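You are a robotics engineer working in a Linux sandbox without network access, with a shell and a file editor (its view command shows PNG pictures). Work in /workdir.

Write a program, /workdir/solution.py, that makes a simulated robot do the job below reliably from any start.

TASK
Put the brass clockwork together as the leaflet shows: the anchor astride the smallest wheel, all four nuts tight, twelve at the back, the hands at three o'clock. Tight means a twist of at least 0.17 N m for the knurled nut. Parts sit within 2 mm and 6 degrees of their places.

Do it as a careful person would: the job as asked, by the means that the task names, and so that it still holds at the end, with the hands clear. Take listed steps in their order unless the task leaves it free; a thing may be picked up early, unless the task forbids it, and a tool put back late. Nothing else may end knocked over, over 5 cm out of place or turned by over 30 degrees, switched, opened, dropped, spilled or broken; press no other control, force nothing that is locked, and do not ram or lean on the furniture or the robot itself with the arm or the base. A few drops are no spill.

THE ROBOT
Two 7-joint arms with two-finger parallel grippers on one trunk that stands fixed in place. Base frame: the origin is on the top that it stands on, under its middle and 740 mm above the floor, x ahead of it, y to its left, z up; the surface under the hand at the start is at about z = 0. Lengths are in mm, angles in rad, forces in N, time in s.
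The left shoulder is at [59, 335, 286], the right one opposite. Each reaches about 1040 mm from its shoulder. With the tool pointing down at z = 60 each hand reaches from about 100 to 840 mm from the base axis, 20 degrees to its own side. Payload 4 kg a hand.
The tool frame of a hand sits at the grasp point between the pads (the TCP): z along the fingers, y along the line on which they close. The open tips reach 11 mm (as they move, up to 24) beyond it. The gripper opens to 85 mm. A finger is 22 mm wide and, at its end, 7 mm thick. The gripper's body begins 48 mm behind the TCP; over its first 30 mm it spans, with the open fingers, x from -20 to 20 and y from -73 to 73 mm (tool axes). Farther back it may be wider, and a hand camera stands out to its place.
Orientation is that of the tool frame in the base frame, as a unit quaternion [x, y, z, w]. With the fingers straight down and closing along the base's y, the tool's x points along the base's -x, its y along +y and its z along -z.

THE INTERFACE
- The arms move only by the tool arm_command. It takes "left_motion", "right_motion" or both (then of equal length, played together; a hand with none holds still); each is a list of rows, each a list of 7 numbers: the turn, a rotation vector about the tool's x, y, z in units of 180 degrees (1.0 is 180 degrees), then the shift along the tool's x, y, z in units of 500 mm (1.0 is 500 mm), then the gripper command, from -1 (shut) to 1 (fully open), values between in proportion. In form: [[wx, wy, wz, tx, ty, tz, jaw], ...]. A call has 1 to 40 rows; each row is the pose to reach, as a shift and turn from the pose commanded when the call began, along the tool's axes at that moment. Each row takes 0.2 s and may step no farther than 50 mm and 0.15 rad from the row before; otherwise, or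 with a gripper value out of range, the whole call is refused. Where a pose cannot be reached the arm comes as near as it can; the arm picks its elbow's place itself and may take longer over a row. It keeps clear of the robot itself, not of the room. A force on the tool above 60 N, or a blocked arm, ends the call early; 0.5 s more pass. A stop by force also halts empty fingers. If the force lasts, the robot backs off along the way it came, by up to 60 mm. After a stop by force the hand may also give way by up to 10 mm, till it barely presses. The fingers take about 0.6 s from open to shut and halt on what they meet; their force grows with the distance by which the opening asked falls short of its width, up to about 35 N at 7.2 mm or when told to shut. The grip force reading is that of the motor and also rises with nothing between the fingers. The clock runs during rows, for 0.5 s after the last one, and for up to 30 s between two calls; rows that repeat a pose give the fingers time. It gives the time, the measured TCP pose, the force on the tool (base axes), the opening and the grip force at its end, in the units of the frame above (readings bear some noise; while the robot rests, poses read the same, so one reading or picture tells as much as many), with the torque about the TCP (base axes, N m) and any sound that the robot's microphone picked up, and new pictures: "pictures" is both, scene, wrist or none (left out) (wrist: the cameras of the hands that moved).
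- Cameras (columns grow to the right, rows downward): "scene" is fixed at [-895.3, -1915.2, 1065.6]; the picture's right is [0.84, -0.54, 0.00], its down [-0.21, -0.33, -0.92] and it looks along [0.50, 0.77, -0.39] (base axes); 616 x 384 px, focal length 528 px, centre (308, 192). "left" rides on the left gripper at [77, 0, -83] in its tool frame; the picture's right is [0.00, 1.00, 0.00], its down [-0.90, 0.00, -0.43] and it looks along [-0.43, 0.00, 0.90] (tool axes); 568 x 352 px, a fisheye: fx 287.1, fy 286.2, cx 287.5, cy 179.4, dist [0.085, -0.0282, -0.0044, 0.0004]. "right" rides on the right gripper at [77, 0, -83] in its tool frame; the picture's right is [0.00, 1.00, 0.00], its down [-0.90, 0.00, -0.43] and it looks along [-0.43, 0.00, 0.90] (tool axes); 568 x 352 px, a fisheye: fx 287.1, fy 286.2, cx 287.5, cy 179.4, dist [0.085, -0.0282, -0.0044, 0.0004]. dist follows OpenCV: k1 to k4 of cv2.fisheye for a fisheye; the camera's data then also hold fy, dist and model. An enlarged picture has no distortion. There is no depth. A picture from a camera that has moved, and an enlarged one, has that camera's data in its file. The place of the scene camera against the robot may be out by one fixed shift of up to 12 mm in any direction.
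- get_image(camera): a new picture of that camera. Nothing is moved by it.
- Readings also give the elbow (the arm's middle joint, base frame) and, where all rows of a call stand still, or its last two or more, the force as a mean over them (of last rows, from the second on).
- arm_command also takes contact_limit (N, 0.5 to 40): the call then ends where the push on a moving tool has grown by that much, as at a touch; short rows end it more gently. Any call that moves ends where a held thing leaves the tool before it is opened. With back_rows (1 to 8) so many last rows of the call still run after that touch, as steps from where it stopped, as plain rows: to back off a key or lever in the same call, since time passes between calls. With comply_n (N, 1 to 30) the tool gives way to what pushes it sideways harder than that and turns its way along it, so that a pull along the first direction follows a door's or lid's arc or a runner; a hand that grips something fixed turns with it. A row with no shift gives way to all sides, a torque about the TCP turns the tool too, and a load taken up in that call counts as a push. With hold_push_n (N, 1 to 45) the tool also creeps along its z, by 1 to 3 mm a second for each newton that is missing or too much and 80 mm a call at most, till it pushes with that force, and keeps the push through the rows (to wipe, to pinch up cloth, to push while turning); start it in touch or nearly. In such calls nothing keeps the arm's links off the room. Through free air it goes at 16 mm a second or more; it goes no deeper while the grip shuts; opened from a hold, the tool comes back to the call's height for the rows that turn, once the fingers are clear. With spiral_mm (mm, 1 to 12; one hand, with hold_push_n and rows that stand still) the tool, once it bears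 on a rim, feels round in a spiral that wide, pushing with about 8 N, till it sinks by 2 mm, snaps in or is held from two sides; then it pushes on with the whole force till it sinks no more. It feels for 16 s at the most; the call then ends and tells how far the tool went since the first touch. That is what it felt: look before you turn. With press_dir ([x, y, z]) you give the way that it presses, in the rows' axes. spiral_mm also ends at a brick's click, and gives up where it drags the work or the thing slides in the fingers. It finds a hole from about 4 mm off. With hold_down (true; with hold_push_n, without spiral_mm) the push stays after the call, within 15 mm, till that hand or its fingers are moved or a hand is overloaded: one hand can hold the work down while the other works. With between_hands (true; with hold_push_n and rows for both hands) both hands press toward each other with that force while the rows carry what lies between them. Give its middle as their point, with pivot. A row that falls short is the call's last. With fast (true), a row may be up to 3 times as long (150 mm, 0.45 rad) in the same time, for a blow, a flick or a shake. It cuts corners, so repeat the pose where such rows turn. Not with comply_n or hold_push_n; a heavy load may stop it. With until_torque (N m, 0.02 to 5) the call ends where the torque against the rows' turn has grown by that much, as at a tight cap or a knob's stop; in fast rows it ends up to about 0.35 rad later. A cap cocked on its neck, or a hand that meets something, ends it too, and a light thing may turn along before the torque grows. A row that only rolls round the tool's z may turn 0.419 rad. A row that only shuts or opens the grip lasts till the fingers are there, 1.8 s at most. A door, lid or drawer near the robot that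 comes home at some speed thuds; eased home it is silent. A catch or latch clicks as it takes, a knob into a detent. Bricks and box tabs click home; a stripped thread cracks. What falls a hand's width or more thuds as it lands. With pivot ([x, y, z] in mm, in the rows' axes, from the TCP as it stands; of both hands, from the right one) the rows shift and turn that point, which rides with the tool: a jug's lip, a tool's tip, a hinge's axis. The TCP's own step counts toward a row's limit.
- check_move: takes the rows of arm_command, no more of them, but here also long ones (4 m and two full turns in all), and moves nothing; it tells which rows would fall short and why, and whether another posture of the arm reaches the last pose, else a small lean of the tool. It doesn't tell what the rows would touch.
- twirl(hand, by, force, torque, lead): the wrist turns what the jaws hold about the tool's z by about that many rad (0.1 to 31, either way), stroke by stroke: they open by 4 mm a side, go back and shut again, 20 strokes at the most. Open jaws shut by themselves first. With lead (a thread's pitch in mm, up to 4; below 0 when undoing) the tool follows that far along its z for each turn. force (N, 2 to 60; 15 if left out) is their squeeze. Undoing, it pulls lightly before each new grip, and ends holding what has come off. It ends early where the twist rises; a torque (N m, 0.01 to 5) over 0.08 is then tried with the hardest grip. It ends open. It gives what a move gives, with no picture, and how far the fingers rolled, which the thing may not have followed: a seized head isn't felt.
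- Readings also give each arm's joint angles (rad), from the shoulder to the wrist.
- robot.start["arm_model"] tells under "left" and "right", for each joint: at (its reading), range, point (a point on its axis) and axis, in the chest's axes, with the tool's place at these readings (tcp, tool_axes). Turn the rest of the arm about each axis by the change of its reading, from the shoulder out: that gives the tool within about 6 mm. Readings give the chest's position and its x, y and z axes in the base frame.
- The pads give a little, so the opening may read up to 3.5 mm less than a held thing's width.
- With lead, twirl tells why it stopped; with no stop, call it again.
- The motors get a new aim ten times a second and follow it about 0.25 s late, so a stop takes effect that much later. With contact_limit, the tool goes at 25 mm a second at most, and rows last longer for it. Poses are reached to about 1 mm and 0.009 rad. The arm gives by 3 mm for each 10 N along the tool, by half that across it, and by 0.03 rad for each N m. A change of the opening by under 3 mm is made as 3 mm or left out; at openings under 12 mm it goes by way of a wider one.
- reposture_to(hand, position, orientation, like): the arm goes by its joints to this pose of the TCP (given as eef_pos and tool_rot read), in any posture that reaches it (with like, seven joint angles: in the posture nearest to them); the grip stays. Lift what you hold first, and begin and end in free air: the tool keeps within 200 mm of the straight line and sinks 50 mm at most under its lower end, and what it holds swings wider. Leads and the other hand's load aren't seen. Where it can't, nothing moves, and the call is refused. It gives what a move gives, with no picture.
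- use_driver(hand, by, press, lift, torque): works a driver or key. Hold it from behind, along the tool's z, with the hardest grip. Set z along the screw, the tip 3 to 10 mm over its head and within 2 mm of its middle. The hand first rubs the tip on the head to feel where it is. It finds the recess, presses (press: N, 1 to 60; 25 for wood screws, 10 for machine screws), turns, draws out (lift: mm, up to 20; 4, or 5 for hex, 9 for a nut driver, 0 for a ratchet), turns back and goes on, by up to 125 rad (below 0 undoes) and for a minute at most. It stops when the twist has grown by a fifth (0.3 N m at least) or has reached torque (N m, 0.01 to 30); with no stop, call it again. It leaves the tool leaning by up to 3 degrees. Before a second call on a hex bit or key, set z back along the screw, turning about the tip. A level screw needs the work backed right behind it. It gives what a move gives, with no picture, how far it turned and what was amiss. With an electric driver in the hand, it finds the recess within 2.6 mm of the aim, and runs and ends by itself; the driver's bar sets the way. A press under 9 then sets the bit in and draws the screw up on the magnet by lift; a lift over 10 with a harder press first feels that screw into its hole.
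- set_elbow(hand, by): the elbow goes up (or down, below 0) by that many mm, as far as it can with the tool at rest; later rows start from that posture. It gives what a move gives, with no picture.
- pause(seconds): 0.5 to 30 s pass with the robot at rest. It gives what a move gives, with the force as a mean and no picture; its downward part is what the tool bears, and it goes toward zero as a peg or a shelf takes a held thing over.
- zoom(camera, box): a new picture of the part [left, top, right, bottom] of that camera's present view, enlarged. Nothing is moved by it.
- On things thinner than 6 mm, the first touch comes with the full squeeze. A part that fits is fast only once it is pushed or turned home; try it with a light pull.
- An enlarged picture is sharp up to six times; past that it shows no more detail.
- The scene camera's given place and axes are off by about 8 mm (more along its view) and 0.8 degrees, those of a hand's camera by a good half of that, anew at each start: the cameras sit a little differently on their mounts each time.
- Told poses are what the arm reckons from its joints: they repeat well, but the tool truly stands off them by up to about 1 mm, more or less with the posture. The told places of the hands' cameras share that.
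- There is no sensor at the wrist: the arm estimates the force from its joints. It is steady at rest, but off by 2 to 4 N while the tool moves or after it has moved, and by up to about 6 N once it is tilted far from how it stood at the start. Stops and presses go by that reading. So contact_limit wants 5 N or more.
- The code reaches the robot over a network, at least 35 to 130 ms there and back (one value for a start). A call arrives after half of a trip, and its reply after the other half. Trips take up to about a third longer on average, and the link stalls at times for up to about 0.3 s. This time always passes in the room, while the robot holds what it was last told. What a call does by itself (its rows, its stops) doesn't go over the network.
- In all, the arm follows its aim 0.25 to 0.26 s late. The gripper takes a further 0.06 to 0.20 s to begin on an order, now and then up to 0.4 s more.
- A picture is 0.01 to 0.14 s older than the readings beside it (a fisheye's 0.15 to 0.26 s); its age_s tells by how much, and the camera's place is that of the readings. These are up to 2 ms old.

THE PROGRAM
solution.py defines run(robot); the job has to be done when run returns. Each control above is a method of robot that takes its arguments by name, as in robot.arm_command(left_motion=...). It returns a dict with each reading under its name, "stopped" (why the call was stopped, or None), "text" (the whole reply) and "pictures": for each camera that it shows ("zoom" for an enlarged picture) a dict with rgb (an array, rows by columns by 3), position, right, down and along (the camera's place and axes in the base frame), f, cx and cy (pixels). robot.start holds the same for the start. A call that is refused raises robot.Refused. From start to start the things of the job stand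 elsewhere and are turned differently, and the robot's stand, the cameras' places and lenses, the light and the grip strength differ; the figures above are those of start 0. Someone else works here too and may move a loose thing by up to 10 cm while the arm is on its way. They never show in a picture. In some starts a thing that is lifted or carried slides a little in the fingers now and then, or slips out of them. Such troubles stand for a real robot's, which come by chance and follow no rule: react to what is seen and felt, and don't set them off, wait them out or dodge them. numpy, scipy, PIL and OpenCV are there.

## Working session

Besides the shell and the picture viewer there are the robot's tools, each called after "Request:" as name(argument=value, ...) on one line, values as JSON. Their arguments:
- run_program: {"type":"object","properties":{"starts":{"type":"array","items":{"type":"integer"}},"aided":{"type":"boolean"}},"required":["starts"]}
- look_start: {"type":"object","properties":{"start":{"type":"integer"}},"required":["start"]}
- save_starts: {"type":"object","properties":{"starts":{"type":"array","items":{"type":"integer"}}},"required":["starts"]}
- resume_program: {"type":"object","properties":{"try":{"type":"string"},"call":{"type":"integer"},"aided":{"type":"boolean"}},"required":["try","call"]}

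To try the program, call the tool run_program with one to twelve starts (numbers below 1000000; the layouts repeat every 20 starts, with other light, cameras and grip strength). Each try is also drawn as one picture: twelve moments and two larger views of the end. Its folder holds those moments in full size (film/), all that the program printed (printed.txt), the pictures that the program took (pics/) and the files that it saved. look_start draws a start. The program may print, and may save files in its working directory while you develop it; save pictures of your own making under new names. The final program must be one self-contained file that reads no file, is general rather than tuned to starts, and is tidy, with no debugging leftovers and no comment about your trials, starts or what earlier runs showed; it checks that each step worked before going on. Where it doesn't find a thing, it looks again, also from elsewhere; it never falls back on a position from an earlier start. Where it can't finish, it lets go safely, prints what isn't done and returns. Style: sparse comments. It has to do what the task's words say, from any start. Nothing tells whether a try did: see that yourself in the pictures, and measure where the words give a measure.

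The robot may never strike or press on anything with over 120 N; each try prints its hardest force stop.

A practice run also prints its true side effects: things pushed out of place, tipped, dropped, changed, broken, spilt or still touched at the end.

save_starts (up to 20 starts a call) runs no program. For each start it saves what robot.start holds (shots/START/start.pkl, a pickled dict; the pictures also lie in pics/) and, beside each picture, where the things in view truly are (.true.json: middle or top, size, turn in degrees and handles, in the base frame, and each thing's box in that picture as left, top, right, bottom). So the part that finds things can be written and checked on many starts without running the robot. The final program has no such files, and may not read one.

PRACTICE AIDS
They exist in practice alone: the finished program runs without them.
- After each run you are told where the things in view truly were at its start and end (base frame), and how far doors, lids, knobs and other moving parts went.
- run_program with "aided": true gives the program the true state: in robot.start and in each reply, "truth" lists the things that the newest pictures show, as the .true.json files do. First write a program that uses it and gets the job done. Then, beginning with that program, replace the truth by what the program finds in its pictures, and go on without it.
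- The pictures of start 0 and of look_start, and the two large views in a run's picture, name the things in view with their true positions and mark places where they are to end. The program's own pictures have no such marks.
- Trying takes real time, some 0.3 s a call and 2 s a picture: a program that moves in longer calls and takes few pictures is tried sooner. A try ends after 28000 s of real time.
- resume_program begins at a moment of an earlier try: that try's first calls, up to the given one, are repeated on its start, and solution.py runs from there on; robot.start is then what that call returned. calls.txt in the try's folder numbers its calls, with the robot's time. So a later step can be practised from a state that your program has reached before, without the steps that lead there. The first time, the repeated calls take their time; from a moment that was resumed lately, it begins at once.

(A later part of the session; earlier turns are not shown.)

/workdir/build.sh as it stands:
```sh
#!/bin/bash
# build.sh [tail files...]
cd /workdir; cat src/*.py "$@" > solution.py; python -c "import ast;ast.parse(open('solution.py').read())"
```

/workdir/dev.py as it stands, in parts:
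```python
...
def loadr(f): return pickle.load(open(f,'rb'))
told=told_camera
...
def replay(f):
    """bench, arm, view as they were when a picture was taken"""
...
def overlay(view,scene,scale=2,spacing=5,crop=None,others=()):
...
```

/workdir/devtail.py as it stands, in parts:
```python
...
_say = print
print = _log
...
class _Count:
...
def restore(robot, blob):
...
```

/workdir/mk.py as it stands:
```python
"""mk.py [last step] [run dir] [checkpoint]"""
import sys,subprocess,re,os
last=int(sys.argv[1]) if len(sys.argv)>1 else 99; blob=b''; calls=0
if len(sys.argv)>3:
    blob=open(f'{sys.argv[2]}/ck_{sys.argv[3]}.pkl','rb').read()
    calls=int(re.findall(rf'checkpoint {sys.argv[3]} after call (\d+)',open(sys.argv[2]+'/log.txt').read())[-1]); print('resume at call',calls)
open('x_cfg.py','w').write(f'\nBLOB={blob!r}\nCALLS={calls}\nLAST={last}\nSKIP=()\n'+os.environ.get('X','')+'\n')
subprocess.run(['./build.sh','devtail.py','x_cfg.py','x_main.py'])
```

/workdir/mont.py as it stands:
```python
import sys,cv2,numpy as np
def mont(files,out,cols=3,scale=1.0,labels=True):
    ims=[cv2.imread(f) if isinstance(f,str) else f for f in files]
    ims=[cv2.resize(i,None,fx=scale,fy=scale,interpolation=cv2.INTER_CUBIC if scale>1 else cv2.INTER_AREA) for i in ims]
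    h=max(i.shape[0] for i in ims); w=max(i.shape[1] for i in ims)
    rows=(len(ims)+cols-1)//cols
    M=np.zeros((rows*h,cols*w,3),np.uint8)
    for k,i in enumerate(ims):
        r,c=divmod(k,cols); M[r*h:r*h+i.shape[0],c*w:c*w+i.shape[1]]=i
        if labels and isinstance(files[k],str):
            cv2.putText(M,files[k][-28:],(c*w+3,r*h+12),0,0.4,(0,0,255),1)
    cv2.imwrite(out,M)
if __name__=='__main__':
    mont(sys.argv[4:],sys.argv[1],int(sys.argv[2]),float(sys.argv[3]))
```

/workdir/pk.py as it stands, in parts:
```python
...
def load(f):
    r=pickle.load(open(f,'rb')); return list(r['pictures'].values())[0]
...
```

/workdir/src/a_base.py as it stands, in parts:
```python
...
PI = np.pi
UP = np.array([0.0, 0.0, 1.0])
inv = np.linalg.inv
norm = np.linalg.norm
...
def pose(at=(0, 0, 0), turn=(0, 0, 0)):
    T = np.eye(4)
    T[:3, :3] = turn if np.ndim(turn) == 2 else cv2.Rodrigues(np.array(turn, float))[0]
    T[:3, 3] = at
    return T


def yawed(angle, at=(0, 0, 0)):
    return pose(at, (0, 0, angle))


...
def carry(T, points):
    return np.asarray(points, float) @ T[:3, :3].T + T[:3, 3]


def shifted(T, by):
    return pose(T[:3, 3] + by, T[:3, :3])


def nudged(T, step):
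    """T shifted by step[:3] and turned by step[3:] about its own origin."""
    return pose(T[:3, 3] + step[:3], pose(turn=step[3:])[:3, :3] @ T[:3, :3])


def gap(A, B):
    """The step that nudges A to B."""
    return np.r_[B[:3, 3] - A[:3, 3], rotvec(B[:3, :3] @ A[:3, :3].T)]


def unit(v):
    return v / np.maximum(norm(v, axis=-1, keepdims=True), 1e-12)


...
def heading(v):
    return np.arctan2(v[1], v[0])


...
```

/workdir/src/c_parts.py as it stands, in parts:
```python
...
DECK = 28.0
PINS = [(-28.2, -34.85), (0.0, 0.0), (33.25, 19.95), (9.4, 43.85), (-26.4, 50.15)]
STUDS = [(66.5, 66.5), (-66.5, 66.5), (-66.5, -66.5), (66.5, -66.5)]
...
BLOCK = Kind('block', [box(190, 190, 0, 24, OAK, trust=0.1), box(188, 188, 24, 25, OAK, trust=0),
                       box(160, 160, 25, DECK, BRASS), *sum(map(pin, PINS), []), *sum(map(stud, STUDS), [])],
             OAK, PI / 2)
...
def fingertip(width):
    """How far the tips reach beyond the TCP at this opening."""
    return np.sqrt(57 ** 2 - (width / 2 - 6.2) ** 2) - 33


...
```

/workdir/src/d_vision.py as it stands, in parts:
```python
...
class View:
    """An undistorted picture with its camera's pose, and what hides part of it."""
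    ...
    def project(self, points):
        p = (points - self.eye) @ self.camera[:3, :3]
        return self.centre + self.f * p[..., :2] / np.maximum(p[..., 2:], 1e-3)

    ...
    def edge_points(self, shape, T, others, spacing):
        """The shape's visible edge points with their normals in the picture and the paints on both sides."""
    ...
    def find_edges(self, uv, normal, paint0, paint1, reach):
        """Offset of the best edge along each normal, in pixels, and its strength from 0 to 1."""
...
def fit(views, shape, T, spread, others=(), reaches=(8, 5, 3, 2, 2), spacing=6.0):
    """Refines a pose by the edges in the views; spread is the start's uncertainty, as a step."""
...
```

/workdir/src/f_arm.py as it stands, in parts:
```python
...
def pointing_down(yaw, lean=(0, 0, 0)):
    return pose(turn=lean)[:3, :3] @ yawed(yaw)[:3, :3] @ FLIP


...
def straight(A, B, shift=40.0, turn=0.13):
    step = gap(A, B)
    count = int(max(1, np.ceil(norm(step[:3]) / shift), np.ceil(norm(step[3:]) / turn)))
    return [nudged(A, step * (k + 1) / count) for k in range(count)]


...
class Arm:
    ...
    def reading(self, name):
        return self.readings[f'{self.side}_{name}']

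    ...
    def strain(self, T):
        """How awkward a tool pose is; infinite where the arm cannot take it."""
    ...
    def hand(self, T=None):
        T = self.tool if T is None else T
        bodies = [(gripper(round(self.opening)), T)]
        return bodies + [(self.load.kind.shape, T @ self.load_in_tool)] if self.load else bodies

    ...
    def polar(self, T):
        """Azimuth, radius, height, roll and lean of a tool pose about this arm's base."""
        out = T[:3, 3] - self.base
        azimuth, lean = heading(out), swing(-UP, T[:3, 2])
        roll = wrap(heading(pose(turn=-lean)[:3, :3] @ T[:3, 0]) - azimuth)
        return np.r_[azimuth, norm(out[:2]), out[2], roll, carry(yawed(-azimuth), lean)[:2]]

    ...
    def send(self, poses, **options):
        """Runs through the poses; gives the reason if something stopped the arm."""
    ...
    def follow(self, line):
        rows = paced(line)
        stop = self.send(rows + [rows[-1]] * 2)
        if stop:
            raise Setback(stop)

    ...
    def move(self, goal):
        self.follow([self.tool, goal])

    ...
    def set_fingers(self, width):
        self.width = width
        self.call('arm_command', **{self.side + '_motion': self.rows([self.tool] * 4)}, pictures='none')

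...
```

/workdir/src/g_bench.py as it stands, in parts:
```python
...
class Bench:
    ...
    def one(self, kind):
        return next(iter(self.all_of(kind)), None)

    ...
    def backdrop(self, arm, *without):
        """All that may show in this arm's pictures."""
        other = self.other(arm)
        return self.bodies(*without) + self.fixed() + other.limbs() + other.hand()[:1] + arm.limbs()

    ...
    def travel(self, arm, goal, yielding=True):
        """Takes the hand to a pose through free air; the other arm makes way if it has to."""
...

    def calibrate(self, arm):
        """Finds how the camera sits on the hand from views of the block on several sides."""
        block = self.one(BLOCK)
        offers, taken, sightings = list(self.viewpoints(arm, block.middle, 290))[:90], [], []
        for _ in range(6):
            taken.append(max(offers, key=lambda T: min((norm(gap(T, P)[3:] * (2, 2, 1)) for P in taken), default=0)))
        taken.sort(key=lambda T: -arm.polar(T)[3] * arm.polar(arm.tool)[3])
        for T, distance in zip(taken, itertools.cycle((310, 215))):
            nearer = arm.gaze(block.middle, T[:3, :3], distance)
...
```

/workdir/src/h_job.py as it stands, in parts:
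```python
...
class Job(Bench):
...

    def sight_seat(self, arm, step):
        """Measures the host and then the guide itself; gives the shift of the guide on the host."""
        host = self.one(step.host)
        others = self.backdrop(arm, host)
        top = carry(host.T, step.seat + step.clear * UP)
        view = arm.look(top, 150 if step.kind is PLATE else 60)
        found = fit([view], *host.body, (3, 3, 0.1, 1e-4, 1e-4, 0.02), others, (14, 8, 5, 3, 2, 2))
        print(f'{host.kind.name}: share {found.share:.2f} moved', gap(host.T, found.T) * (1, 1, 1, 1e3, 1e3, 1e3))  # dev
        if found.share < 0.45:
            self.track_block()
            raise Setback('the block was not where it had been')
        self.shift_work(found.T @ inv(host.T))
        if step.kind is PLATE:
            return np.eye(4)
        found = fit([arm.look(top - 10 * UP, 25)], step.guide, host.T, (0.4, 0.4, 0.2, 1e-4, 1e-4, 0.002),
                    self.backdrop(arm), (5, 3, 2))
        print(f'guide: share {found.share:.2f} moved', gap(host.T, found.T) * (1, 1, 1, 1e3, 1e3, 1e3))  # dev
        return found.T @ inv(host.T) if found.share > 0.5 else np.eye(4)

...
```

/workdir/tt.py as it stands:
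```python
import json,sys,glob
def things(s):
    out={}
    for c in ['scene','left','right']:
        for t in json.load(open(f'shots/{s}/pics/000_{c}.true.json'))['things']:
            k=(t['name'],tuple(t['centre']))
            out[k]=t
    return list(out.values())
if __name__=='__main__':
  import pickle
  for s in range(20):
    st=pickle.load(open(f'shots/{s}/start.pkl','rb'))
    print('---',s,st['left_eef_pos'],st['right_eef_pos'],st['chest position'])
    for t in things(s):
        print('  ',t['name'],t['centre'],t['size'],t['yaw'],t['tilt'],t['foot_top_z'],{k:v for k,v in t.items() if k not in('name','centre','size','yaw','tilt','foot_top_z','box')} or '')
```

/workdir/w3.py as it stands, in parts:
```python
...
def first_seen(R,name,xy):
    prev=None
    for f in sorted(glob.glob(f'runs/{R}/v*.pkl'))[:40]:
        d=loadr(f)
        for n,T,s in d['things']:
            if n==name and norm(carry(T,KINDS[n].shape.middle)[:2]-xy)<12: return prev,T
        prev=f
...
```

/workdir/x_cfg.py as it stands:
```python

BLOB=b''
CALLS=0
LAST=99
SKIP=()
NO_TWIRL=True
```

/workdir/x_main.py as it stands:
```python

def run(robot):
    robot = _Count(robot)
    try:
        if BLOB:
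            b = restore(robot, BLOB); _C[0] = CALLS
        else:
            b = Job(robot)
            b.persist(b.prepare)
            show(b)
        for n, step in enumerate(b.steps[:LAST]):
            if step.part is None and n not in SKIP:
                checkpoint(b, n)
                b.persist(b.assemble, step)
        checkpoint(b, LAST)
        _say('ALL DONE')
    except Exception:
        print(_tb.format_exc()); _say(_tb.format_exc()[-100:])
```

```bash
cd /workdir && cat > x_turn.py <<'E'

def run(robot):
    robot = _Count(robot)
    b = restore(robot, BLOB); arm = b.arms[0]; B = b.one(BLOCK).T
    p, q = np.r_[PINS[1], 0], np.r_[PINS[2], 0]
    best = None
    for k in (0, 1):
        T = B @ pose((p + q) / 2 + (DECK + 8 + fingertip(44)) * UP, pointing_down(heading(q - p) + PI / 2 + k * PI))
        if best is None or arm.strain(T) < arm.strain(best): best = T
    T = best
    arm.set_fingers(62)
    b.travel(arm, shifted(T, 70 * UP)); arm.move(T); arm.set_fingers(0)
    _say('grip', arm.opening, arm.reading('wrist_force'))
    arm.move(shifted(T, 70 * UP)); _say('lifted', arm.opening, arm.reading('wrist_force'), arm.reading('moment'))
    s = -np.sign(arm.polar(arm.tool)[3])
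    W = [B @ yawed(s * a) @ inv(B) @ shifted(T, 70 * UP) for a in np.linspace(0, PI / 2, 10)]
    arm.follow(W); _say('turned', arm.opening, arm.reading('wrist_force'))
    G = shifted(W[-1], -70 * UP); arm.move(shifted(G, 6 * UP)); arm.send(straight(arm.tool, G, 1)); arm.set_fingers(62); arm.move(W[-1])
E
python mk.py 99 runs/020_start41 0 && ./build.sh devtail.py x_cfg.py x_turn.py
```

```text
resume at call 66
```

Request:
resume_program(try="020_start41", call=66)

```text
start 41: the program ran to its end; ended at 174 s after 10 calls; force stops 0; side effects: none; picture: runs/022_start41/film.png
truly, at the start (base frame, mm): movement block middle [279.0, -25.0, 46.0], turned -92.0 degrees; great wheel middle [290.0, 154.0, 33.0], turned -86.0 degrees; centre wheel middle [311.0, 379.0, 25.0], turned -10.0 degrees; third wheel middle [196.0, 136.0, 33.0], turned -86.0 degrees; escape wheel middle [265.0, 253.0, 33.0], turned 111.0 degrees; anchor middle [197.0, 284.0, 33.0], turned 4.0 degrees; pillar middle [138.0, -422.0, 26.0], turned 5.0 degrees; pillar middle [228.0, -181.0, 26.0], turned -154.0 degrees; pillar middle [119.0, 17.0, 26.0], turned -97.0 degrees; pillar middle [464.0, -179.0, 26.0], turned 79.0 degrees; front plate middle [274.0, -372.0, 24.0], turned 85.0 degrees; clock face middle [455.0, -40.0, 7.0], turned -90.0 degrees; hour hand middle [434.0, 152.0, 5.0], turned -50.0 degrees; minute hand middle [416.0, 274.0, 5.0], turned 9.0 degrees; knurled nut middle [265.0, -234.0, 6.0], turned -177.0 degrees; knurled nut middle [58.0, -129.0, 6.0], turned 109.0 degrees
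truly, at the end (base frame, mm): movement block middle [280.0, -23.0, 46.0], turned 180.0 degrees; great wheel middle [290.0, 154.0, 33.0], turned -86.0 degrees; centre wheel middle [311.0, 379.0, 25.0], turned -10.0 degrees; third wheel middle [196.0, 136.0, 33.0], turned -86.0 degrees; escape wheel middle [265.0, 253.0, 33.0], turned 111.0 degrees; anchor middle [197.0, 284.0, 33.0], turned 4.0 degrees; pillar middle [138.0, -422.0, 26.0], turned 5.0 degrees; pillar middle [228.0, -181.0, 26.0], turned -154.0 degrees; pillar middle [119.0, 17.0, 26.0], turned -97.0 degrees; pillar middle [464.0, -179.0, 26.0], turned 79.0 degrees; front plate middle [274.0, -372.0, 24.0], turned 85.0 degrees; clock face middle [455.0, -40.0, 7.0], turned -90.0 degrees; hour hand middle [434.0, 152.0, 5.0], turned -50.0 degrees; minute hand middle [416.0, 274.0, 5.0], turned 9.0 degrees; knurled nut middle [265.0, -234.0, 6.0], turned -177.0 degrees; knurled nut middle [58.0, -129.0, 6.0], turned 109.0 degrees
grip 43.5 [0.5, 0.9, 1.3]
lifted 43.5 [0.1, 0.3, -14.6] [-0.38, -0.09, -0.13]
turned 43.5 [-0.3, -1.4, -13.1]
```

```bash
cd /workdir
cat > w6.py <<'E'
from dev import *
ims=[]
for R,who in (('020_start51','calibrate'),('020_start46','sight_seat')):
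    fs=[f for f in sorted(glob.glob(f'runs/{R}/v*.pkl')) if loadr(f)['who']==who][:4]
    for f in fs:
        b,arm,v=replay(f); B=b.one(BLOCK)
        F=fit([v],*B.body,(6,6,6,.02,.02,.03) if who=='calibrate' else (3,3,.1,1e-4,1e-4,.02),b.backdrop(arm,B),(20,14,8,5,3,2,2))
        print(f,B.middle,np.degrees(heading(B.T[:,0])),F.share,gap(B.T,F.T),gap(np.eye(4),arm.mount)*[1,1,1,1e3,1e3,1e3])
        ims.append(cv2.resize(overlay(v,[(BLOCK.shape,F.T)],1,5,others=b.backdrop(arm,B)),(450,450)))
mont(ims,'v/a.png',4)
E
python w6.py; head -12 <(./lg 020_start51 | cut -c1-110); ./lg 020_start46 | cut -c1-110 | head -3;  ./lg 020_start46 | grep block | cut -c1-110 | head -12
```

```text
runs/020_start51/v005.pkl [251.2   -0.5   45.93] -4.520466893584453 0.5253066008852498 [ 2.94  8.45 -3.48  0.01  0.    0.  ] [0. 0. 0. 0. 0. 0.]
runs/020_start51/v006.pkl [254.38   7.62  42.5 ] 175.66038574081887 0.48764867337602924 [-1.62 -8.18  5.75  0.02 -0.01  0.  ] [0. 0. 0. 0. 0. 0.]
runs/020_start51/v007.pkl [254.38   7.62  42.5 ] 175.66038574081887 0.15449921256991833 [-5.39  0.44  3.1  -0.    0.02 -0.  ] [0. 0. 0. 0. 0. 0.]
runs/020_start51/v008.pkl [254.38   7.62  42.5 ] 175.66038574081887 0.11138986452584045 [ 1.3  -3.31 -7.99 -0.01  0.   -0.  ] [0. 0. 0. 0. 0. 0.]
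runs/020_start46/v033.pkl [535.74 179.63  45.14] -2.357237550143159 0.8146947595894112 [ 4.08 -1.05  0.03  0.    0.   -0.  ] [-1.43 -0.59 -1.76 -1.05  3.75  9.94]
runs/020_start46/v036.pkl [535.91 179.82  45.54] -2.424480177895424 0.8594270486342439 [ 4.2  -0.99  0.02 -0.    0.   -0.  ] [-1.43 -0.59 -1.76 -1.05  3.75  9.94]
runs/020_start46/v043.pkl [535.96 179.58  45.01] -2.311615406244708 0.7754038561750912 [ 3.97 -0.75  0.05 -0.    0.   -0.  ] [-1.43 -0.59 -1.76 -1.05  3.75  9.94]
runs/020_start46/v046.pkl [536.14 179.63  45.45] -2.4506233218372246 0.9061913696060038 [ 4.11 -0.59  0.02 -0.    0.   -0.  ] [-1.43 -0.59 -1.76 -1.05  3.75  9.94]
  41.3    41 Setback: the left camera did not see the block well enough
  71.0    68 Setback: the left camera did not see the block well enough
 104.6    99 Setback: the left camera did not see the block well enough
 135.3   132 Setback: the left camera did not see the block well enough
 170.2   167 Setback: the left camera did not see the block well enough
 201.5   200 Setback: the left camera did not see the block well enough
 229.4   231 Setback: the left camera did not see the block well enough
 265.0   264 left [-5.7   5.26  6.99 -6.32 -7.28 -1.46] 1.7485998833355627
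 300.6   296 right [  0.08   1.12 -12.25   6.15   5.51  -2.59] 3.0637001324320776
 353.1   345   block         [260.6  -5.3  45. ] yaw 175 tilt 0 score 0.60
 353.1   345   tray          [279.6 239.7  14. ] yaw 8 tilt 0 score 0.74
 353.1   345   nut           [ 258.4 -142.5    5.9] yaw -0 tilt 0 score 0.84
  35.4    35 left [-1.43 -0.59 -1.76 -1.05  3.75  9.94] 1.854290235543762
  68.4    62 right [-4.66  0.86  1.87 -4.91 -4.08 -1.17] 2.833662896034109
 110.1   114 viewpoint given up: no free way for the left arm
 122.2   135   block         [535.7 179.6  45.1] yaw -2 tilt 0 score 0.81
 170.9   193 block: share 0.37 moved [ 0.93 -0.95 -0.    0.    0.   10.39]
 178.3   204 Setback: the block was not where it had been
 185.8   218 block: share 0.29 moved [ 0.07 -0.88 -0.    0.   -0.   21.19]
 196.2   235 Setback: the block was not where it had been
 237.5   283 block: share 0.31 moved [ 0.4  -0.79  0.   -0.   -0.    9.49]
 245.1   294 Setback: the block was not where it had been
 253.3   308 block: share 0.32 moved [-1.1  -0.43 -0.   -0.   -0.   -0.69]
 261.3   318 Setback: the block was not where it had been
 269.6   333 block: share 0.27 moved [-1.87 -0.3  -0.   -0.   -0.   11.96]
 278.0   344 Setback: the block was not where it had been
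 309.6   380 block: share 0.35 moved [ 0.38 -0.53 -0.    0.   -0.   11.19]
```

View /workdir/v/a.png

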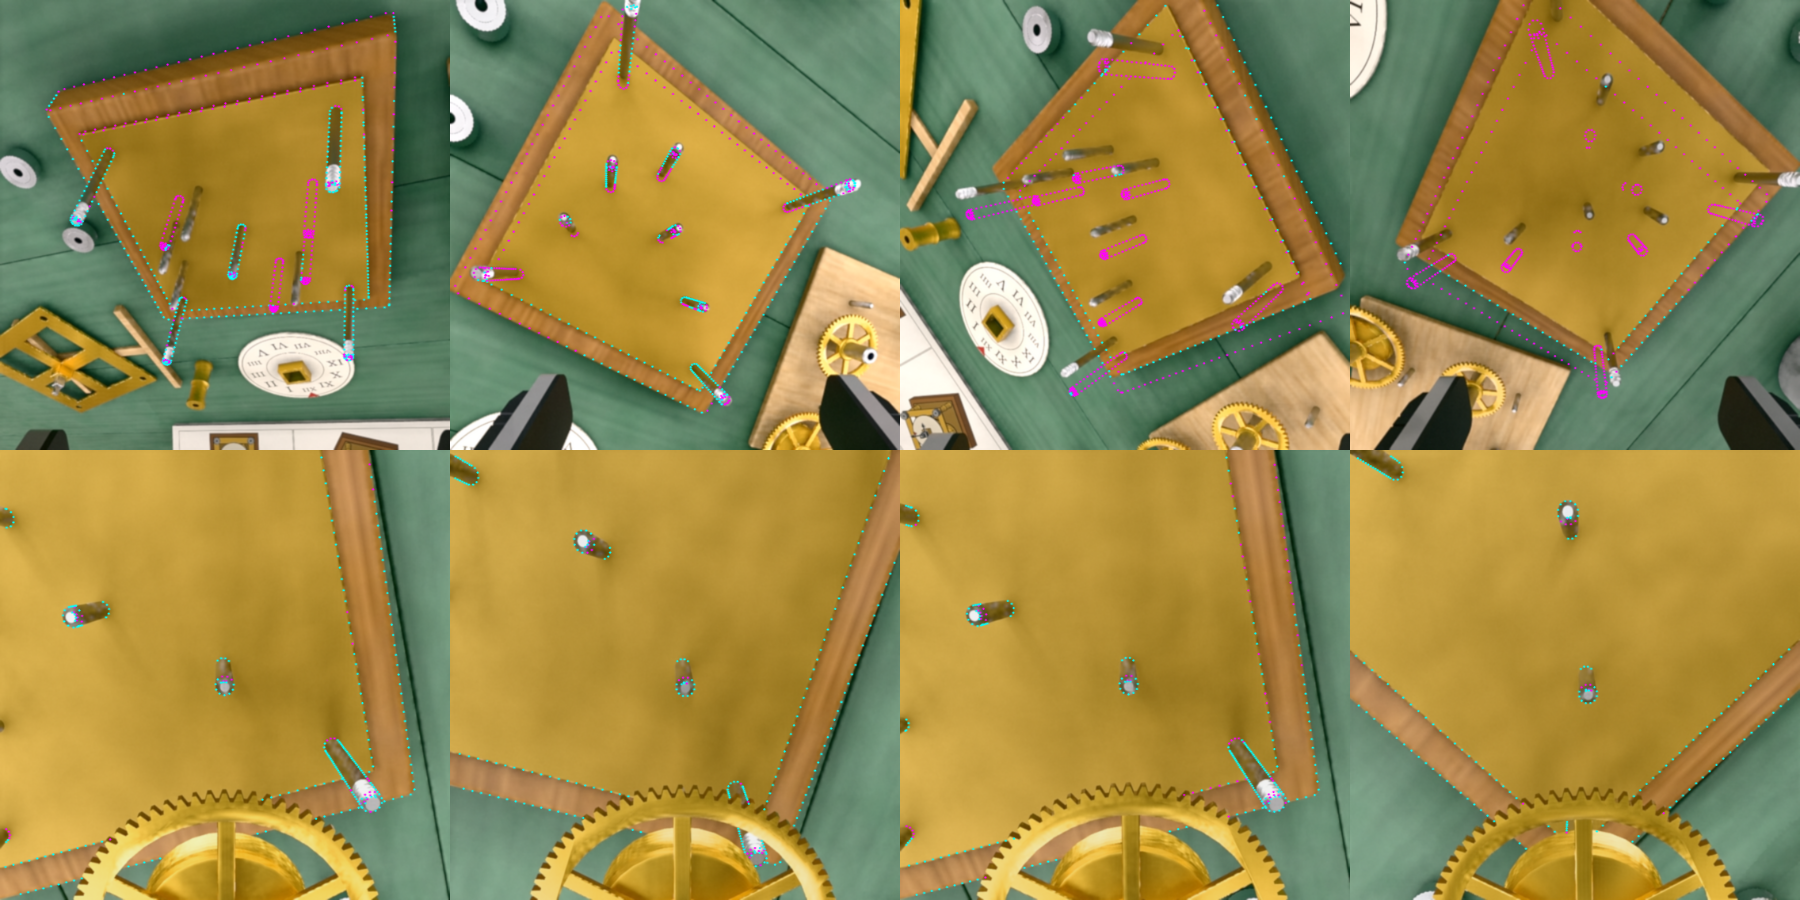

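```bash
cd /workdir && W=140 ./lg 020_start48 'checkpoint 10 ' | cut -c1-7,14- | grep -E 'nut|Setback' | head -14;  sed -n '/checkpoint 14 /,$p' runs/020_start48/log.txt | cut -c1-7,14-150 | head -42
```

```text
 856.5 nut: share 0.80 tilt 0.000 moved [-0.34  0.03  0.52  0.03  0.02 -0.01]
 859.0 nut: share 0.59 tilt 0.000 moved [  -0.48   -0.47    3.11    0.     -0.   -326.38]
 861.3 nut: share 0.41 tilt 0.000 moved [   0.07    0.07   -0.66   -0.     -0.   -226.92]
 863.9 Setback: the nut is not where it was
 869.4 nut: share 0.79 tilt 0.000 moved [ 0.58  0.28  0.5   0.   -0.01 -0.02]
 873.0 nut: share 0.47 tilt 0.000 moved [-0.23  0.06  1.75 -0.   -0.   35.45]
 884.1 nut in hand: share 0.49 0.58 moved [ -0.9    0.45   1.37 -11.55 -16.61  -0.37]
 898.4 nut: share 0.77 tilt 0.000 moved [ 2.38  1.09 -0.72 -0.02  0.01 -0.06]
 900.9 nut: share 0.43 tilt 0.000 moved [-0.24 -0.05  1.57  0.   -0.   39.44]
 908.9 Setback: the nut is not where it was
 913.5 nut: share 0.80 tilt 0.000 moved [ 0.86  0.25  0.59  0.   -0.    0.01]
 915.9 nut: share 0.52 tilt 0.000 moved [  -0.15   -0.58    2.83   -0.      0.   -340.09]
 920.6 nut: share 0.31 tilt 0.039 moved [  0.06   0.35  -0.67  25.92 -29.66 -11.34]
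 923.1 Setback: the nut is not where it was
1037.7 == checkpoint 14 after call 555
1041.8    [v166 fetch right]
1041.8    [v167 look_at right]
1041.8 dial: share 0.82 tilt 0.000 moved [ 2.84  1.99 -0.31  0.09 -0.1  10.55]
1044.0    [v168 look_at right]
1044.0 dial: share 0.79 tilt 0.000 moved [-0.03 -0.31  0.53  0.   -0.    1.21]
1049.4 gripped 26.6 38.5 [2.9, 0.0, 2.4] [ 0.3  -0.31  0.11 -0.    0.01  0.  ]
1060.7    [v169 look_at right]
1060.7 dial in hand: share 0.28 0.78 moved [-2.38 -0.62  0.02 -3.51 -6.85 -0.44]
1060.7    [v170 sight_seat right]
1060.7 front plate: share 0.94 moved [-0.01  0.57  0.03  0.   -0.    1.48]
1060.7    [v171 sight_seat right]
1060.7 guide: share 0.80 moved [-0.06 -0.01  0.07  0.    0.    0.04]
1068.0 lowered True [-0.37  0.27  1.05  0.   -0.   -0.  ] [2.2, 0.7, 2.3]
1071.0    [v172 look_at right]
1071.0 dial: share 0.98 tilt 0.000 moved [ 0.07  0.19  0.01 -3.83  0.52 -0.99]
1071.0 confirm [-0.35  0.55  1.14 -0.    0.   -0.  ]
1071.0 == checkpoint 15 after call 574
1076.7    [v173 fetch left]
1076.7    [v174 look_at left]
1076.7 hour hand: share 0.74 tilt 0.037 moved [ 0.68  0.32  1.81 37.23 -2.53 -0.37]
1078.8    [v175 look_at left]
1078.8 hour hand: share 0.59 tilt 0.000 moved [ -0.29  -0.56   1.29 -37.22   2.59  -4.48]
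1084.3 gripped 18.0 38.8 [-0.5, -1.0, 2.4] [-0.04 -0.68  0.12  0.   -0.    0.  ]
1099.7    [v176 look_at left]
1099.7 hour hand in hand: share 0.51 0.77 moved [ -1.21   0.36   2.14  23.18 -15.1   13.25]
1099.7    [v177 sight_seat left]
1099.7 front plate: share 0.65 moved [-1.57 -0.82  0.02  0.   -0.   12.9 ]
1099.7    [v178 sight_seat left]
1099.7 guide: share 0.68 moved [-0.09 -0.07  0.02  0.    0.   -0.39]
1108.3 lowered True [ 0.16 -0.01 11.51  0.   -0.   -0.01] [-1.5, -0.5, 0.2]
1116.4 felt [-2.24 -0.91  1.41 -0.01 -0.02 -0.01] [0.8, 0.9, 1.3] ['the left tool went since the first touch: [-2.4, -0.4, -0.4]', 'head pan, ti
1119.4    [v179 look_at left]
1119.4 hour hand: share 0.64 tilt 0.000 moved [ 0.14 -0.84  1.48  6.82 21.49  8.72]
1119.4 confirm [-1.57 -2.01  2.89 -0.    0.   -0.01]
1119.4 Setback: the hour hand sits amiss
1133.0    [v180 fetch right]
1133.0    [v181 look_at right]
1133.0 hour hand: share 0.75 tilt 0.000 moved [ 2.19  1.9  -2.55  0.   -0.    1.31]
1139.0    [v182 look_at right]
1139.0 hour hand: share 0.44 tilt 0.000 moved [-0.75  0.2  -1.54 -0.   -0.   -8.33]
1141.3    [v183 search_near right]
```

```bash
cd /workdir && cat > w7.py <<'E'
from dev import *
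import pickle
out={}
for R in sorted(glob.glob('runs/020_*'))+sorted(glob.glob('runs/01[016]_*')):
    fs=[f for f in sorted(glob.glob(f'{R}/v*.pkl'))[:75] if loadr(f)['who']=='calibrate'][-12:]
    if len(fs)<8: continue
    nxt=sorted(glob.glob(f'{R}/v*.pkl')); bf,_,_=replay(nxt[nxt.index(fs[-1])+1]); S=[]
    for f in fs:
        b,arm,v=replay(f); B=b.one(BLOCK); m=bf.arms[arm.side=='right'].mount
        v=View(v.picture,told(v.picture)@m,arm.gains,arm.hand()[:1])
        F=fit([v],BLOCK.shape,bf.one(BLOCK).T,(6,6,6,.02,.02,.03),b.backdrop(arm,B),(14,8,5,3,2,2))
        S.append((arm.side,told(v.picture),m,F.T,F.info,F.share))
    out[R]=S,bf.one(BLOCK).T
    print(R,[round(s[-1],2) for s in S],flush=True)
pickle.dump(out,open('v/cal.pkl','wb'))
E
python w7.py 2>&1 | sed 's/np.float64//g;s/[()]//g'
```

```text
Traceback most recent call last:
  File "/workdir/w7.py", line 12, in <module>
    S.appendarm.side,toldv.picture,m,F.T,F.info,F.share
                            ^^^^^^^^^
AttributeError: 'View' object has no attribute 'picture'
```

```bash
cd /workdir && sed -i 's/v=View(v.picture,told(v.picture)@m/P=v.picture; v=View(P,told(P)@m/; s/S.append((arm.side,told(v.picture)/S.append((arm.side,told(P)/' w7.py && python w7.py 2>&1 | sed 's/np.float64//g;s/[()]//g'
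cat > w8.py <<'E'
from dev import *
out=pickle.load(open('v/cal.pkl','rb'))
def solve(S,B0,joint=True,noise=(0.3,0.0015),show=False):
    level=yawed(heading(B0[:3,0]),B0[:3,3]*(1,1,0)); N=np.diag(np.square([noise[0]]*3+[noise[1]]*3))
    W=[np.linalg.cholesky(inv(inv(s[4]+1e-6*np.eye(6))+N)).T for s in S]
    def raw(x):
        for side,C,m,T,info,sh in S:
            k=side=='right'; M=pose(x[6*k:6*k+3],x[6*k+3:6*k+6])
            yield gap(shifted(nudged(level,x[12:18]),x[18+3*k:21+3*k]),C@M@inv(C@m)@T)
    def mis(x): return np.concatenate([x/np.r_[[4,4,4,.015,.015,.015]*2,30,30,0.2,.001,.001,.1,[0.5 if joint else 30,0.5 if joint else 30,0.4]*2]]+[w@g for w,g in zip(W,raw(x))])
    x=least_squares(mis,np.zeros(24),loss='soft_l1',f_scale=2,x_scale=[1,1,1,.003,.003,.003]*3+[1]*6).x
    if show:
        for s,g in zip(S,raw(x)): print(s[0],'%.2f'%s[5],g*[1,1,1,1e3,1e3,1e3],'tilt %.2f'%np.arccos(-(s[1]@pose(turn=(0,0.444,0)))[2,2]))
    return x
if __name__=='__main__':
  for R,(S,B0) in out.items():
    S=[s for s in S if s[5]>0.6]; x=solve(S,B0,show=R[-2:] in('48',)); K=[1,1,1,1e3,1e3,1e3]
    print(R[-7:],'L',(x[:6]*K).round(1),'d',((x[:6]-gap(np.eye(4),S[0][2]))*K).round(1),'R',(x[6:12]*K).round(1),'d',((x[6:12]-gap(np.eye(4),S[-1][2]))*K).round(1),x[18:21].round(1))
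E
python w8.py | tr -s ' '
```

```text
runs/020_start40 [0.81, 0.88, 0.83, 0.89, 0.88, 0.87, 0.82, 0.87, 0.83, 0.86, 0.85, 0.88]
runs/020_start41 [0.79, 0.84, 0.89, 0.87, 0.89, 0.86, 0.81, 0.88, 0.83, 0.88, 0.85, 0.87]
runs/020_start42 [0.78, 0.84, 0.9, 0.87, 0.9, 0.86, 0.82, 0.89, 0.9, 0.87, 0.91, 0.87]
runs/020_start46 [0.83, 0.88, 0.88, 0.89, 0.88, 0.91, 0.85, 0.86, 0.89, 0.89, 0.88, 0.82]
runs/020_start47 [0.86, 0.89, 0.88, 0.87, 0.85, 0.86, 0.89, 0.89, 0.9, 0.85, 0.87, 0.89]
runs/020_start48 [0.76, 0.9, 0.86, 0.88, 0.89, 0.85, 0.78, 0.86, 0.86, 0.87, 0.85, 0.86]
runs/020_start49 [0.83, 0.88, 0.82, 0.83, 0.8, 0.88, 0.82, 0.86, 0.9, 0.86, 0.91, 0.87]
runs/020_start51 [0.76, 0.91, 0.85, 0.89, 0.89, 0.88, 0.87, 0.87, 0.87, 0.88, 0.89, 0.81]
runs/020_start52 [0.82, 0.9, 0.88, 0.91, 0.89, 0.88, 0.84, 0.86, 0.9, 0.88, 0.91, 0.83]
runs/020_start54 [0.81, 0.89, 0.8, 0.89, 0.88, 0.88, 0.79, 0.85, 0.89, 0.89, 0.9, 0.86]
runs/020_start55 [0.8, 0.8, 0.86, 0.86, 0.92, 0.88, 0.84, 0.85, 0.85, 0.88, 0.89, 0.86]
runs/020_start56 [0.87, 0.87, 0.85, 0.83, 0.88, 0.85, 0.87, 0.88, 0.86, 0.89, 0.86, 0.86]
runs/011_start22 [0.77, 0.92, 0.87, 0.89, 0.88, 0.88, 0.84, 0.9, 0.9, 0.92, 0.92, 0.78]
runs/011_start26 [0.84, 0.84, 0.89, 0.88, 0.9, 0.89, 0.87, 0.88, 0.86, 0.92, 0.88, 0.82]
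runs/011_start30 [0.81, 0.9, 0.84, 0.9, 0.88, 0.9, 0.81, 0.9, 0.85, 0.88, 0.9, 0.9]
runs/016_start23 [0.76, 0.89, 0.83, 0.88, 0.88, 0.87, 0.81, 0.88, 0.86, 0.88, 0.88, 0.85]
runs/016_start24 [0.77, 0.88, 0.86, 0.88, 0.87, 0.89, 0.85, 0.9, 0.84, 0.87, 0.88, 0.85]
start40 L [ 1.6 -4.4 7.1 3.5 -5.8 -1.1] d [ 0.1 -0. 0. -0.1 -0.9 1.5] R [-4.8 3.4 -8. -6. 3.9 -0.9] d [-0.1 0. -0. 0.1 0.5 -1. ] [-0.5 0.4 -0.1]
start41 L [ 0.1 -2.7 -3.3 2.6 4.1 3.4] d [ 0.2 0.1 0. 0.3 -1.1 1.7] R [-3.5 4.3 3.8 -3.6 -7. 6.5] d [-0.1 0. -0.1 0.3 0.2 -0.6] [-0.3 -0.5 -0.2]
start42 L [-1.8 3.7 0.7 1.8 -6.4 -0.9] d [ 0.1 0. -0. 0. -0.7 0.9] R [-3.5 0.7 3.1 -1. -3.1 6. ] d [-0. -0. -0. -0.1 0.2 -0.5] [0.7 0.2 0.1]
start46 L [-1.6 -0.6 -1.8 -1.1 5.2 7.5] d [-0.2 0. -0. -0. 1.5 -2.4] R [-4.6 0.8 2. -4.9 -4.5 -0.3] d [ 0.1 -0.1 0.1 0. -0.5 0.9] [ 1.8 -0.5 -0.1]
start47 L [ 2.8 -5.2 -4.1 -5.4 5.4 1.7] d [ 0.2 -0.1 0. -0.2 -1.3 2.5] R [-1.9 -3.6 1.4 0.9 -5.4 -7.6] d [-0.1 -0. 0.1 -0. 0.6 -1.3] [-0.2 -0.8 -0.5]
left 0.76 [ 0.04 -0.06 -0.68 0.17 1.52 0.68] tilt 0.98
left 0.90 [-0.29 0.21 0.54 -0.93 0.25 -2.76] tilt 0.71
left 0.86 [ 0.38 0.17 -0.15 0.29 -0.83 0.02] tilt 0.56
left 0.88 [ 0.39 -0.37 0.79 -2.24 -0.96 6.73] tilt 0.62
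left 0.89 [-0.18 -0.13 -0.06 -1.96 -0.85 0.23] tilt 0.45
left 0.85 [-0.43 -0.37 -0.17 -0.06 -0.01 -2.33] tilt 1.17
right 0.78 [ 0.01 0.18 -0.36 0.01 1.15 -1.17] tilt 1.13
right 0.86 [ 0.65 0.17 0.45 2.06 -4.03 -0.08] tilt 0.49
right 0.86 [-0.16 -0.27 -0.52 0.81 1.05 -1.33] tilt 1.00
right 0.87 [-0.05 0.25 0.33 0.91 -0.59 1.37] tilt 0.62
right 0.85 [ 0.1 0.27 -0.6 -0.5 0.48 1.62] tilt 0.45
right 0.86 [ 0.04 -0.18 0.2 0.12 -1.53 -0.37] tilt 0.86
start48 L [-1. 3.6 -4.5 0.5 -5. -9. ] d [ 0. -0. -0. -0. -0.1 0.1] R [-3.5 0.1 -1.2 -0.8 7.7 5.5] d [-0. 0. -0.1 -0.1 0.1 -0.2] [-1. -0.6 0.4]
start49 L [-1.9 0.8 8.7 -2.6 -6.9 1.1] d [-0.1 0. -0. -0.1 0.8 -1.7] R [ 2.5 -1.9 -4.4 -6. -4.2 -1.8] d [ 0. -0.1 0.1 0.1 -0.2 0.5] [ 1. -0.4 -0.4]
start51 L [-5.5 5.5 6.9 -5.8 -8.6 0.6] d [ 0.2 0.3 -0.1 0.5 -1.3 2. ] R [ -0.5 0.7 -12.3 6.4 6.1 -4. ] d [-0.6 -0.4 -0. 0.3 0.6 -1.4] [0.2 0.7 0.1]
start52 L [-0.2 -0.5 -3.7 2.2 6.1 5.7] d [-0.1 -0. 0. -0.1 0.5 -0.6] R [ 1.7 -0. 0.7 0.9 2.7 -6.4] d [-0. 0. -0.1 0. 0.2 -0.6] [-0.4 0.1 0.4]
start54 L [ 0.9 -4.1 5.1 -8. -1.1 -0.9] d [-0.1 -0. 0. -0. 0.4 -0.6] R [-3. 2.7 5.4 -1.7 -2.8 -0.7] d [ 0.1 -0. 0.1 0. -0.5 0.7] [ 0.5 -0.2 -0. ]
start55 L [ 3.7 -0.8 5.8 3.1 -3.8 -0.5] d [-0. 0.1 -0.1 0. -0.1 0.4] R [-4.7 0.5 -7.8 -1.5 2.2 -2.6] d [-0.1 0. -0. 0.1 0.7 -1.3] [ 0.8 -0.2 -0.2]
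start56 L [ 3.1 -1.8 2.6 -2.3 8.4 -3.9] d [ 0. -0. 0.1 0.1 -0.1 0.4] R [ 1.3 -6.6 -5.4 1. -2.8 -5.8] d [ 0. -0. 0.1 -0.1 0.1 -0.4] [-0.6 0.3 -0.1]
start22 L [ 0.8 -3.2 -4.3 -2.2 -2.3 0.9] d [ 0.1 -0. 0. -0. -0.7 1.1] R [ 3.8 2.2 -10. -14.5 5.9 1.4] d [-0.1 0.2 -0. 0.1 0.6 -1. ] [0.2 0.6 0.1]
start26 L [ -1.7 1. 2.3 1. -10.5 5.8] d [ 0.1 0. 0. 0.1 -0.4 0.8] R [-1.2 -5.5 3.7 -2. -1. -2.3] d [ 0. -0.1 0.1 -0.1 -0.1 0.1] [ 0.3 0.1 -0. ]
start30 L [-4.1 -0.8 1.7 8. 4.8 0.3] d [ 0.3 0.1 0. 0.3 -1.6 2.3] R [-0.5 1. 1. -3.1 1.4 3.8] d [-0.1 0. 0.1 0.2 0.8 -1.4] [ 0.5 0. -0.1]
start23 L [ 1.4 -2.3 1.7 -0.1 -1.7 1.3] d [ 0.2 0.1 0. 0.2 -0.9 1.4] R [-3. -3.5 -7.1 12.6 -3. -0.6] d [-0.5 -0. -0.1 -0.3 1.7 -2.3] [0.8 0.6 0.2]
start24 L [ 1.2 -3.2 -2.9 2. -3.1 -2.4] d [ 0.1 0. 0. 0.1 -0.7 1.1] R [-1.5 -2.1 -8.5 -3.2 7.1 3.7] d [-0.1 0. -0. -0. 0.4 -0.7] [-0.2 -0.1 -0.1]
```

```bash
cd /workdir && cat > w9.py <<'E'
from dev import *
import re
out=pickle.load(open('v/cal.pkl','rb'))
def solve(S,B0,noise=(0.3,0.0015)):
    level=yawed(heading(B0[:3,0]),B0[:3,3]*(1,1,0)); N=np.diag(np.square([noise[0]]*3+[noise[1]]*3))
    W=[np.linalg.cholesky(inv(inv(s[4]+1e-6*np.eye(6))+N)).T for s in S]
    def raw(x):
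        for side,C,m,T,info,sh in S:
            M=pose(x[:3],x[3:6]); L=inv(C@m)@T; c=carry(L,(0,0,40)); L=shifted(L,(0,0,c[2]*x[12]))
            yield gap(nudged(level,x[6:12]),C@M@L)
    def mis(x): return np.concatenate([x/np.r_[4,4,4,.015,.015,.015,30,30,0.4,.001,.001,.1,0.02]]+[w@g for w,g in zip(W,raw(x))])
    return least_squares(mis,np.zeros(13),loss='soft_l1',f_scale=2,x_scale=[1,1,1,.003,.003,.003]*2+[.003]).x
for R,(S,B0) in out.items():
    o=[]
    L=open(R+'/log.txt').read().split('\n')
    for side in ('left','right'):
        x=solve([s for s in S if s[0]==side],B0)
        dz=[float(re.findall(r'moved \[\s*\S+\s+\S+\s+(\S+)',L[i])[0]) for i in range(3,len(L)) if 'tilt 0.000' in L[i] and side in L[i-1] and 'tilt 0.000' in L[i-2] and 'look_at' in L[i-3] and 'fetch' in L[i-4]]
        o.append('%s scale %5.1f  dz %5.2f (n %2d)'%(side[0],x[12]*1e3,np.median(dz) if dz else np.nan,len(dz)))
    print(R[-7:],*o)
E
python w9.py
```

```text
start40 l scale  -4.9  dz  0.44 (n  1) r scale  -5.6  dz   nan (n  0)
start41 l scale  -6.3  dz  1.58 (n  9) r scale -14.4  dz  0.41 (n 12)
start42 l scale  -3.1  dz   nan (n  0) r scale  -6.8  dz   nan (n  0)
start46 l scale  -7.5  dz  0.16 (n  5) r scale  -5.9  dz  1.35 (n  1)
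start47 l scale -10.0  dz   nan (n  0) r scale  -3.6  dz  2.29 (n  2)
start48 l scale -11.9  dz  1.21 (n 10) r scale  -7.7  dz  0.36 (n  8)
start49 l scale  -9.6  dz  0.83 (n  5) r scale  -9.5  dz  0.31 (n  5)
start51 l scale  -3.9  dz  0.60 (n  6) r scale  -7.1  dz  0.39 (n  3)
start52 l scale -10.6  dz  1.02 (n 10) r scale  -7.5  dz -0.23 (n  1)
start54 l scale  -7.0  dz  0.68 (n  2) r scale  -6.9  dz   nan (n  0)
start55 l scale  -9.0  dz  1.05 (n  2) r scale -10.5  dz -0.10 (n  1)
start56 l scale  -6.0  dz  1.12 (n  3) r scale  -7.6  dz   nan (n  0)
start22 l scale -10.6  dz   nan (n  0) r scale -23.2  dz   nan (n  0)
start26 l scale   4.9  dz   nan (n  0) r scale   7.9  dz   nan (n  0)
start30 l scale   4.4  dz   nan (n  0) r scale   2.0  dz   nan (n  0)
start23 l scale  -5.8  dz   nan (n  0) r scale -10.1  dz   nan (n  0)
start24 l scale  -9.1  dz   nan (n  0) r scale -12.6  dz   nan (n  0)
```

```bash
cd /workdir && cat > w10.py <<'E'
from dev import *
out=pickle.load(open('v/cal.pkl','rb'))
names=['deck half','deck top','oak half','stud r','stud top','pin r','pin top']+[f'p{k}{c}' for k in range(5) for c in 'xy']
def basis(P):
    J=np.zeros((len(P),len(names),3))
    st=np.array(STUDS); pn=np.array(PINS)
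    ds=norm(P[:,None,:2]-st,axis=2); dp=norm(P[:,None,:2]-pn,axis=2); m=np.abs(P[:,:2]).max(1)
    for i,p in enumerate(P):
        o=np.zeros(3); k=np.abs(p[:2]).argmax(); o[k]=np.sign(p[k])
        if ds[i].min()<4:
            J[i,3,:2]=unit(p[:2]-st[ds[i].argmin()]); J[i,4,2]=p[2]>89.9
        elif dp[i].min()<4:
            k=dp[i].argmin(); J[i,5,:2]=unit(p[:2]-pn[k]); J[i,6,2]=p[2]>72; J[i,7+2*k,0]=J[i,8+2*k,1]=1
        elif m[i]<85: J[i,0]=o; J[i,1,2]=p[2]<26.5
        else: J[i,2]=o
    return J
H=np.zeros((len(names),)*2); g=np.zeros(len(names))
for R,(S,B0) in list(out.items())[:12]:
    fs=[f for f in sorted(glob.glob(f'{R}/v*.pkl'))[:75] if loadr(f)['who']=='calibrate'][-12:]
    for f,s in zip(fs,S):
        b,arm,v=replay(f); P=v.picture; v=View(P,s[1]@s[2],arm.gains,arm.hand()[:1]); T=s[3]
        local,normal,trust,p0,p1=v.edge_points(BLOCK.shape,T,b.backdrop(arm,b.one(BLOCK)),4)
        W=carry(T,local); uv=v.project(W); off,st=v.find_edges(uv,normal,p0,p1,2.5)
        depth=(W-v.eye)@v.camera[:3,2]
        pull=(np.c_[v.f*normal,-((uv-v.centre)*normal).sum(1)]/depth[:,None])@v.camera[:3,:3].T
        A=np.c_[pull,np.cross(W-T[:3,3],pull)]; B=np.einsum('nk,npk->np',pull@T[:3,:3],basis(local))
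        w=trust*st*np.maximum(0,1-(off/2.5)**2)**2
        AA=A.T@(A*w[:,None]); AB=A.T@(B*w[:,None]); K=np.linalg.solve(AA,AB)
        H+=B.T@(B*w[:,None])-AB.T@K; g+=B.T@(w*off)-K.T@(A.T@(w*off))
x=np.linalg.solve(H+np.eye(len(g)),g)
print(dict(zip(names,x.round(2).tolist())))
E
python w10.py
```

```text
{'deck half': 0.09, 'deck top': 1.41, 'oak half': 0.11, 'stud r': -0.09, 'stud top': 0.17, 'pin r': -0.08, 'pin top': 0.21, 'p0x': 0.01, 'p0y': 0.0, 'p1x': -0.0, 'p1y': 0.01, 'p2x': -0.01, 'p2y': 0.01, 'p3x': -0.03, 'p3y': -0.01, 'p4x': 0.01, 'p4y': 0.03}
```

```bash
cd /workdir && for s in 40 41 49; do grep -B3 'left the fingers' runs/020_start$s/log.txt | grep -E 'gripped|left the|in hand' | cut -c1-7,14-60; done; grep -h 'in hand' runs/020_start*/log.txt | python -c "
import sys,re
n=0
for l in sys.stdin:
    v=[float(x) for x in re.findall(r'\[(.*)\]',l)[0].split()]; n+=1
    if max(abs(v[0]),abs(v[2]))>2.4 or max(map(abs,v[3:]))>45: print(l[:6],l[13:].strip())
print(n)"; awk '$0~/^ *(9[0-9]|10[0-9])/' runs/020_start40/calls.txt | head -0; sed -n 84,90p runs/020_start40/calls.txt | cut -c1-200
```

```text
 161.7 gripped 10.4 37.1 [0.1, 0.0, 1.3] [-0.02 -0.3  
 163.0 Setback: the centre wheel left the fingers
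 239.5 gripped 10.2 25.0 [-0.5, -0.8, 0.2] [ 0.16  0.3
 240.8 Setback: the third wheel left the fingers
 456.6 gripped 19.5 24.7 [0.3, -2.8, 3.0] [-0.61 -0.25
 457.9 Setback: the pillar left the fingers
 854.4 gripped 27.2 24.9 [-1.3, -0.4, 0.8] [ 0.13 -0.2
 857.5 Setback: the dial left the fingers
 542.0 gripped 18.0 36.1 [1.2, -1.6, 1.4] [ 0.25  0.44
 543.5 Setback: the pillar left the fingers
 567.5 gripped 19.7 35.5 [0.0, 0.5, -0.6] [-0.07  0.11
 568.7 Setback: the pillar left the fingers
 808.4 nut in hand: share 0.30 0.62 moved [ -1.64   0.09   3.91  -1.8  -25.41  -0.23]
 929.7 hour hand in hand: share 0.37 0.79 moved [ -1.    -0.7    3.52 -17.67 -68.66   1.57]
 197.1 great wheel in hand: share 0.36 0.73 moved [  4.72   0.21  -0.03   5.47 152.62   0.23]
 412.5 third wheel in hand: share 0.45 0.82 moved [ -0.55   0.17   2.96 -10.99  -6.29  -3.46]
 173.5 great wheel in hand: share 0.22 0.75 moved [ 0.06  0.09  5.03 -0.14 -1.06  1.33]
 409.6 centre wheel in hand: share 0.56 0.75 moved [-1.02  0.04  2.44 -3.48  6.72 -3.26]
 371.5 centre wheel in hand: share 0.31 0.74 moved [  6.65   0.09   1.04   5.58 230.     1.41]
125
84 163.0 s arm_command
85 164.6 s arm_command
86 166.2 s arm_command
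87 166.3 s zoom
88 168.3 s arm_command
89 170.7 s reposture_to
90 170.8 s zoom
```

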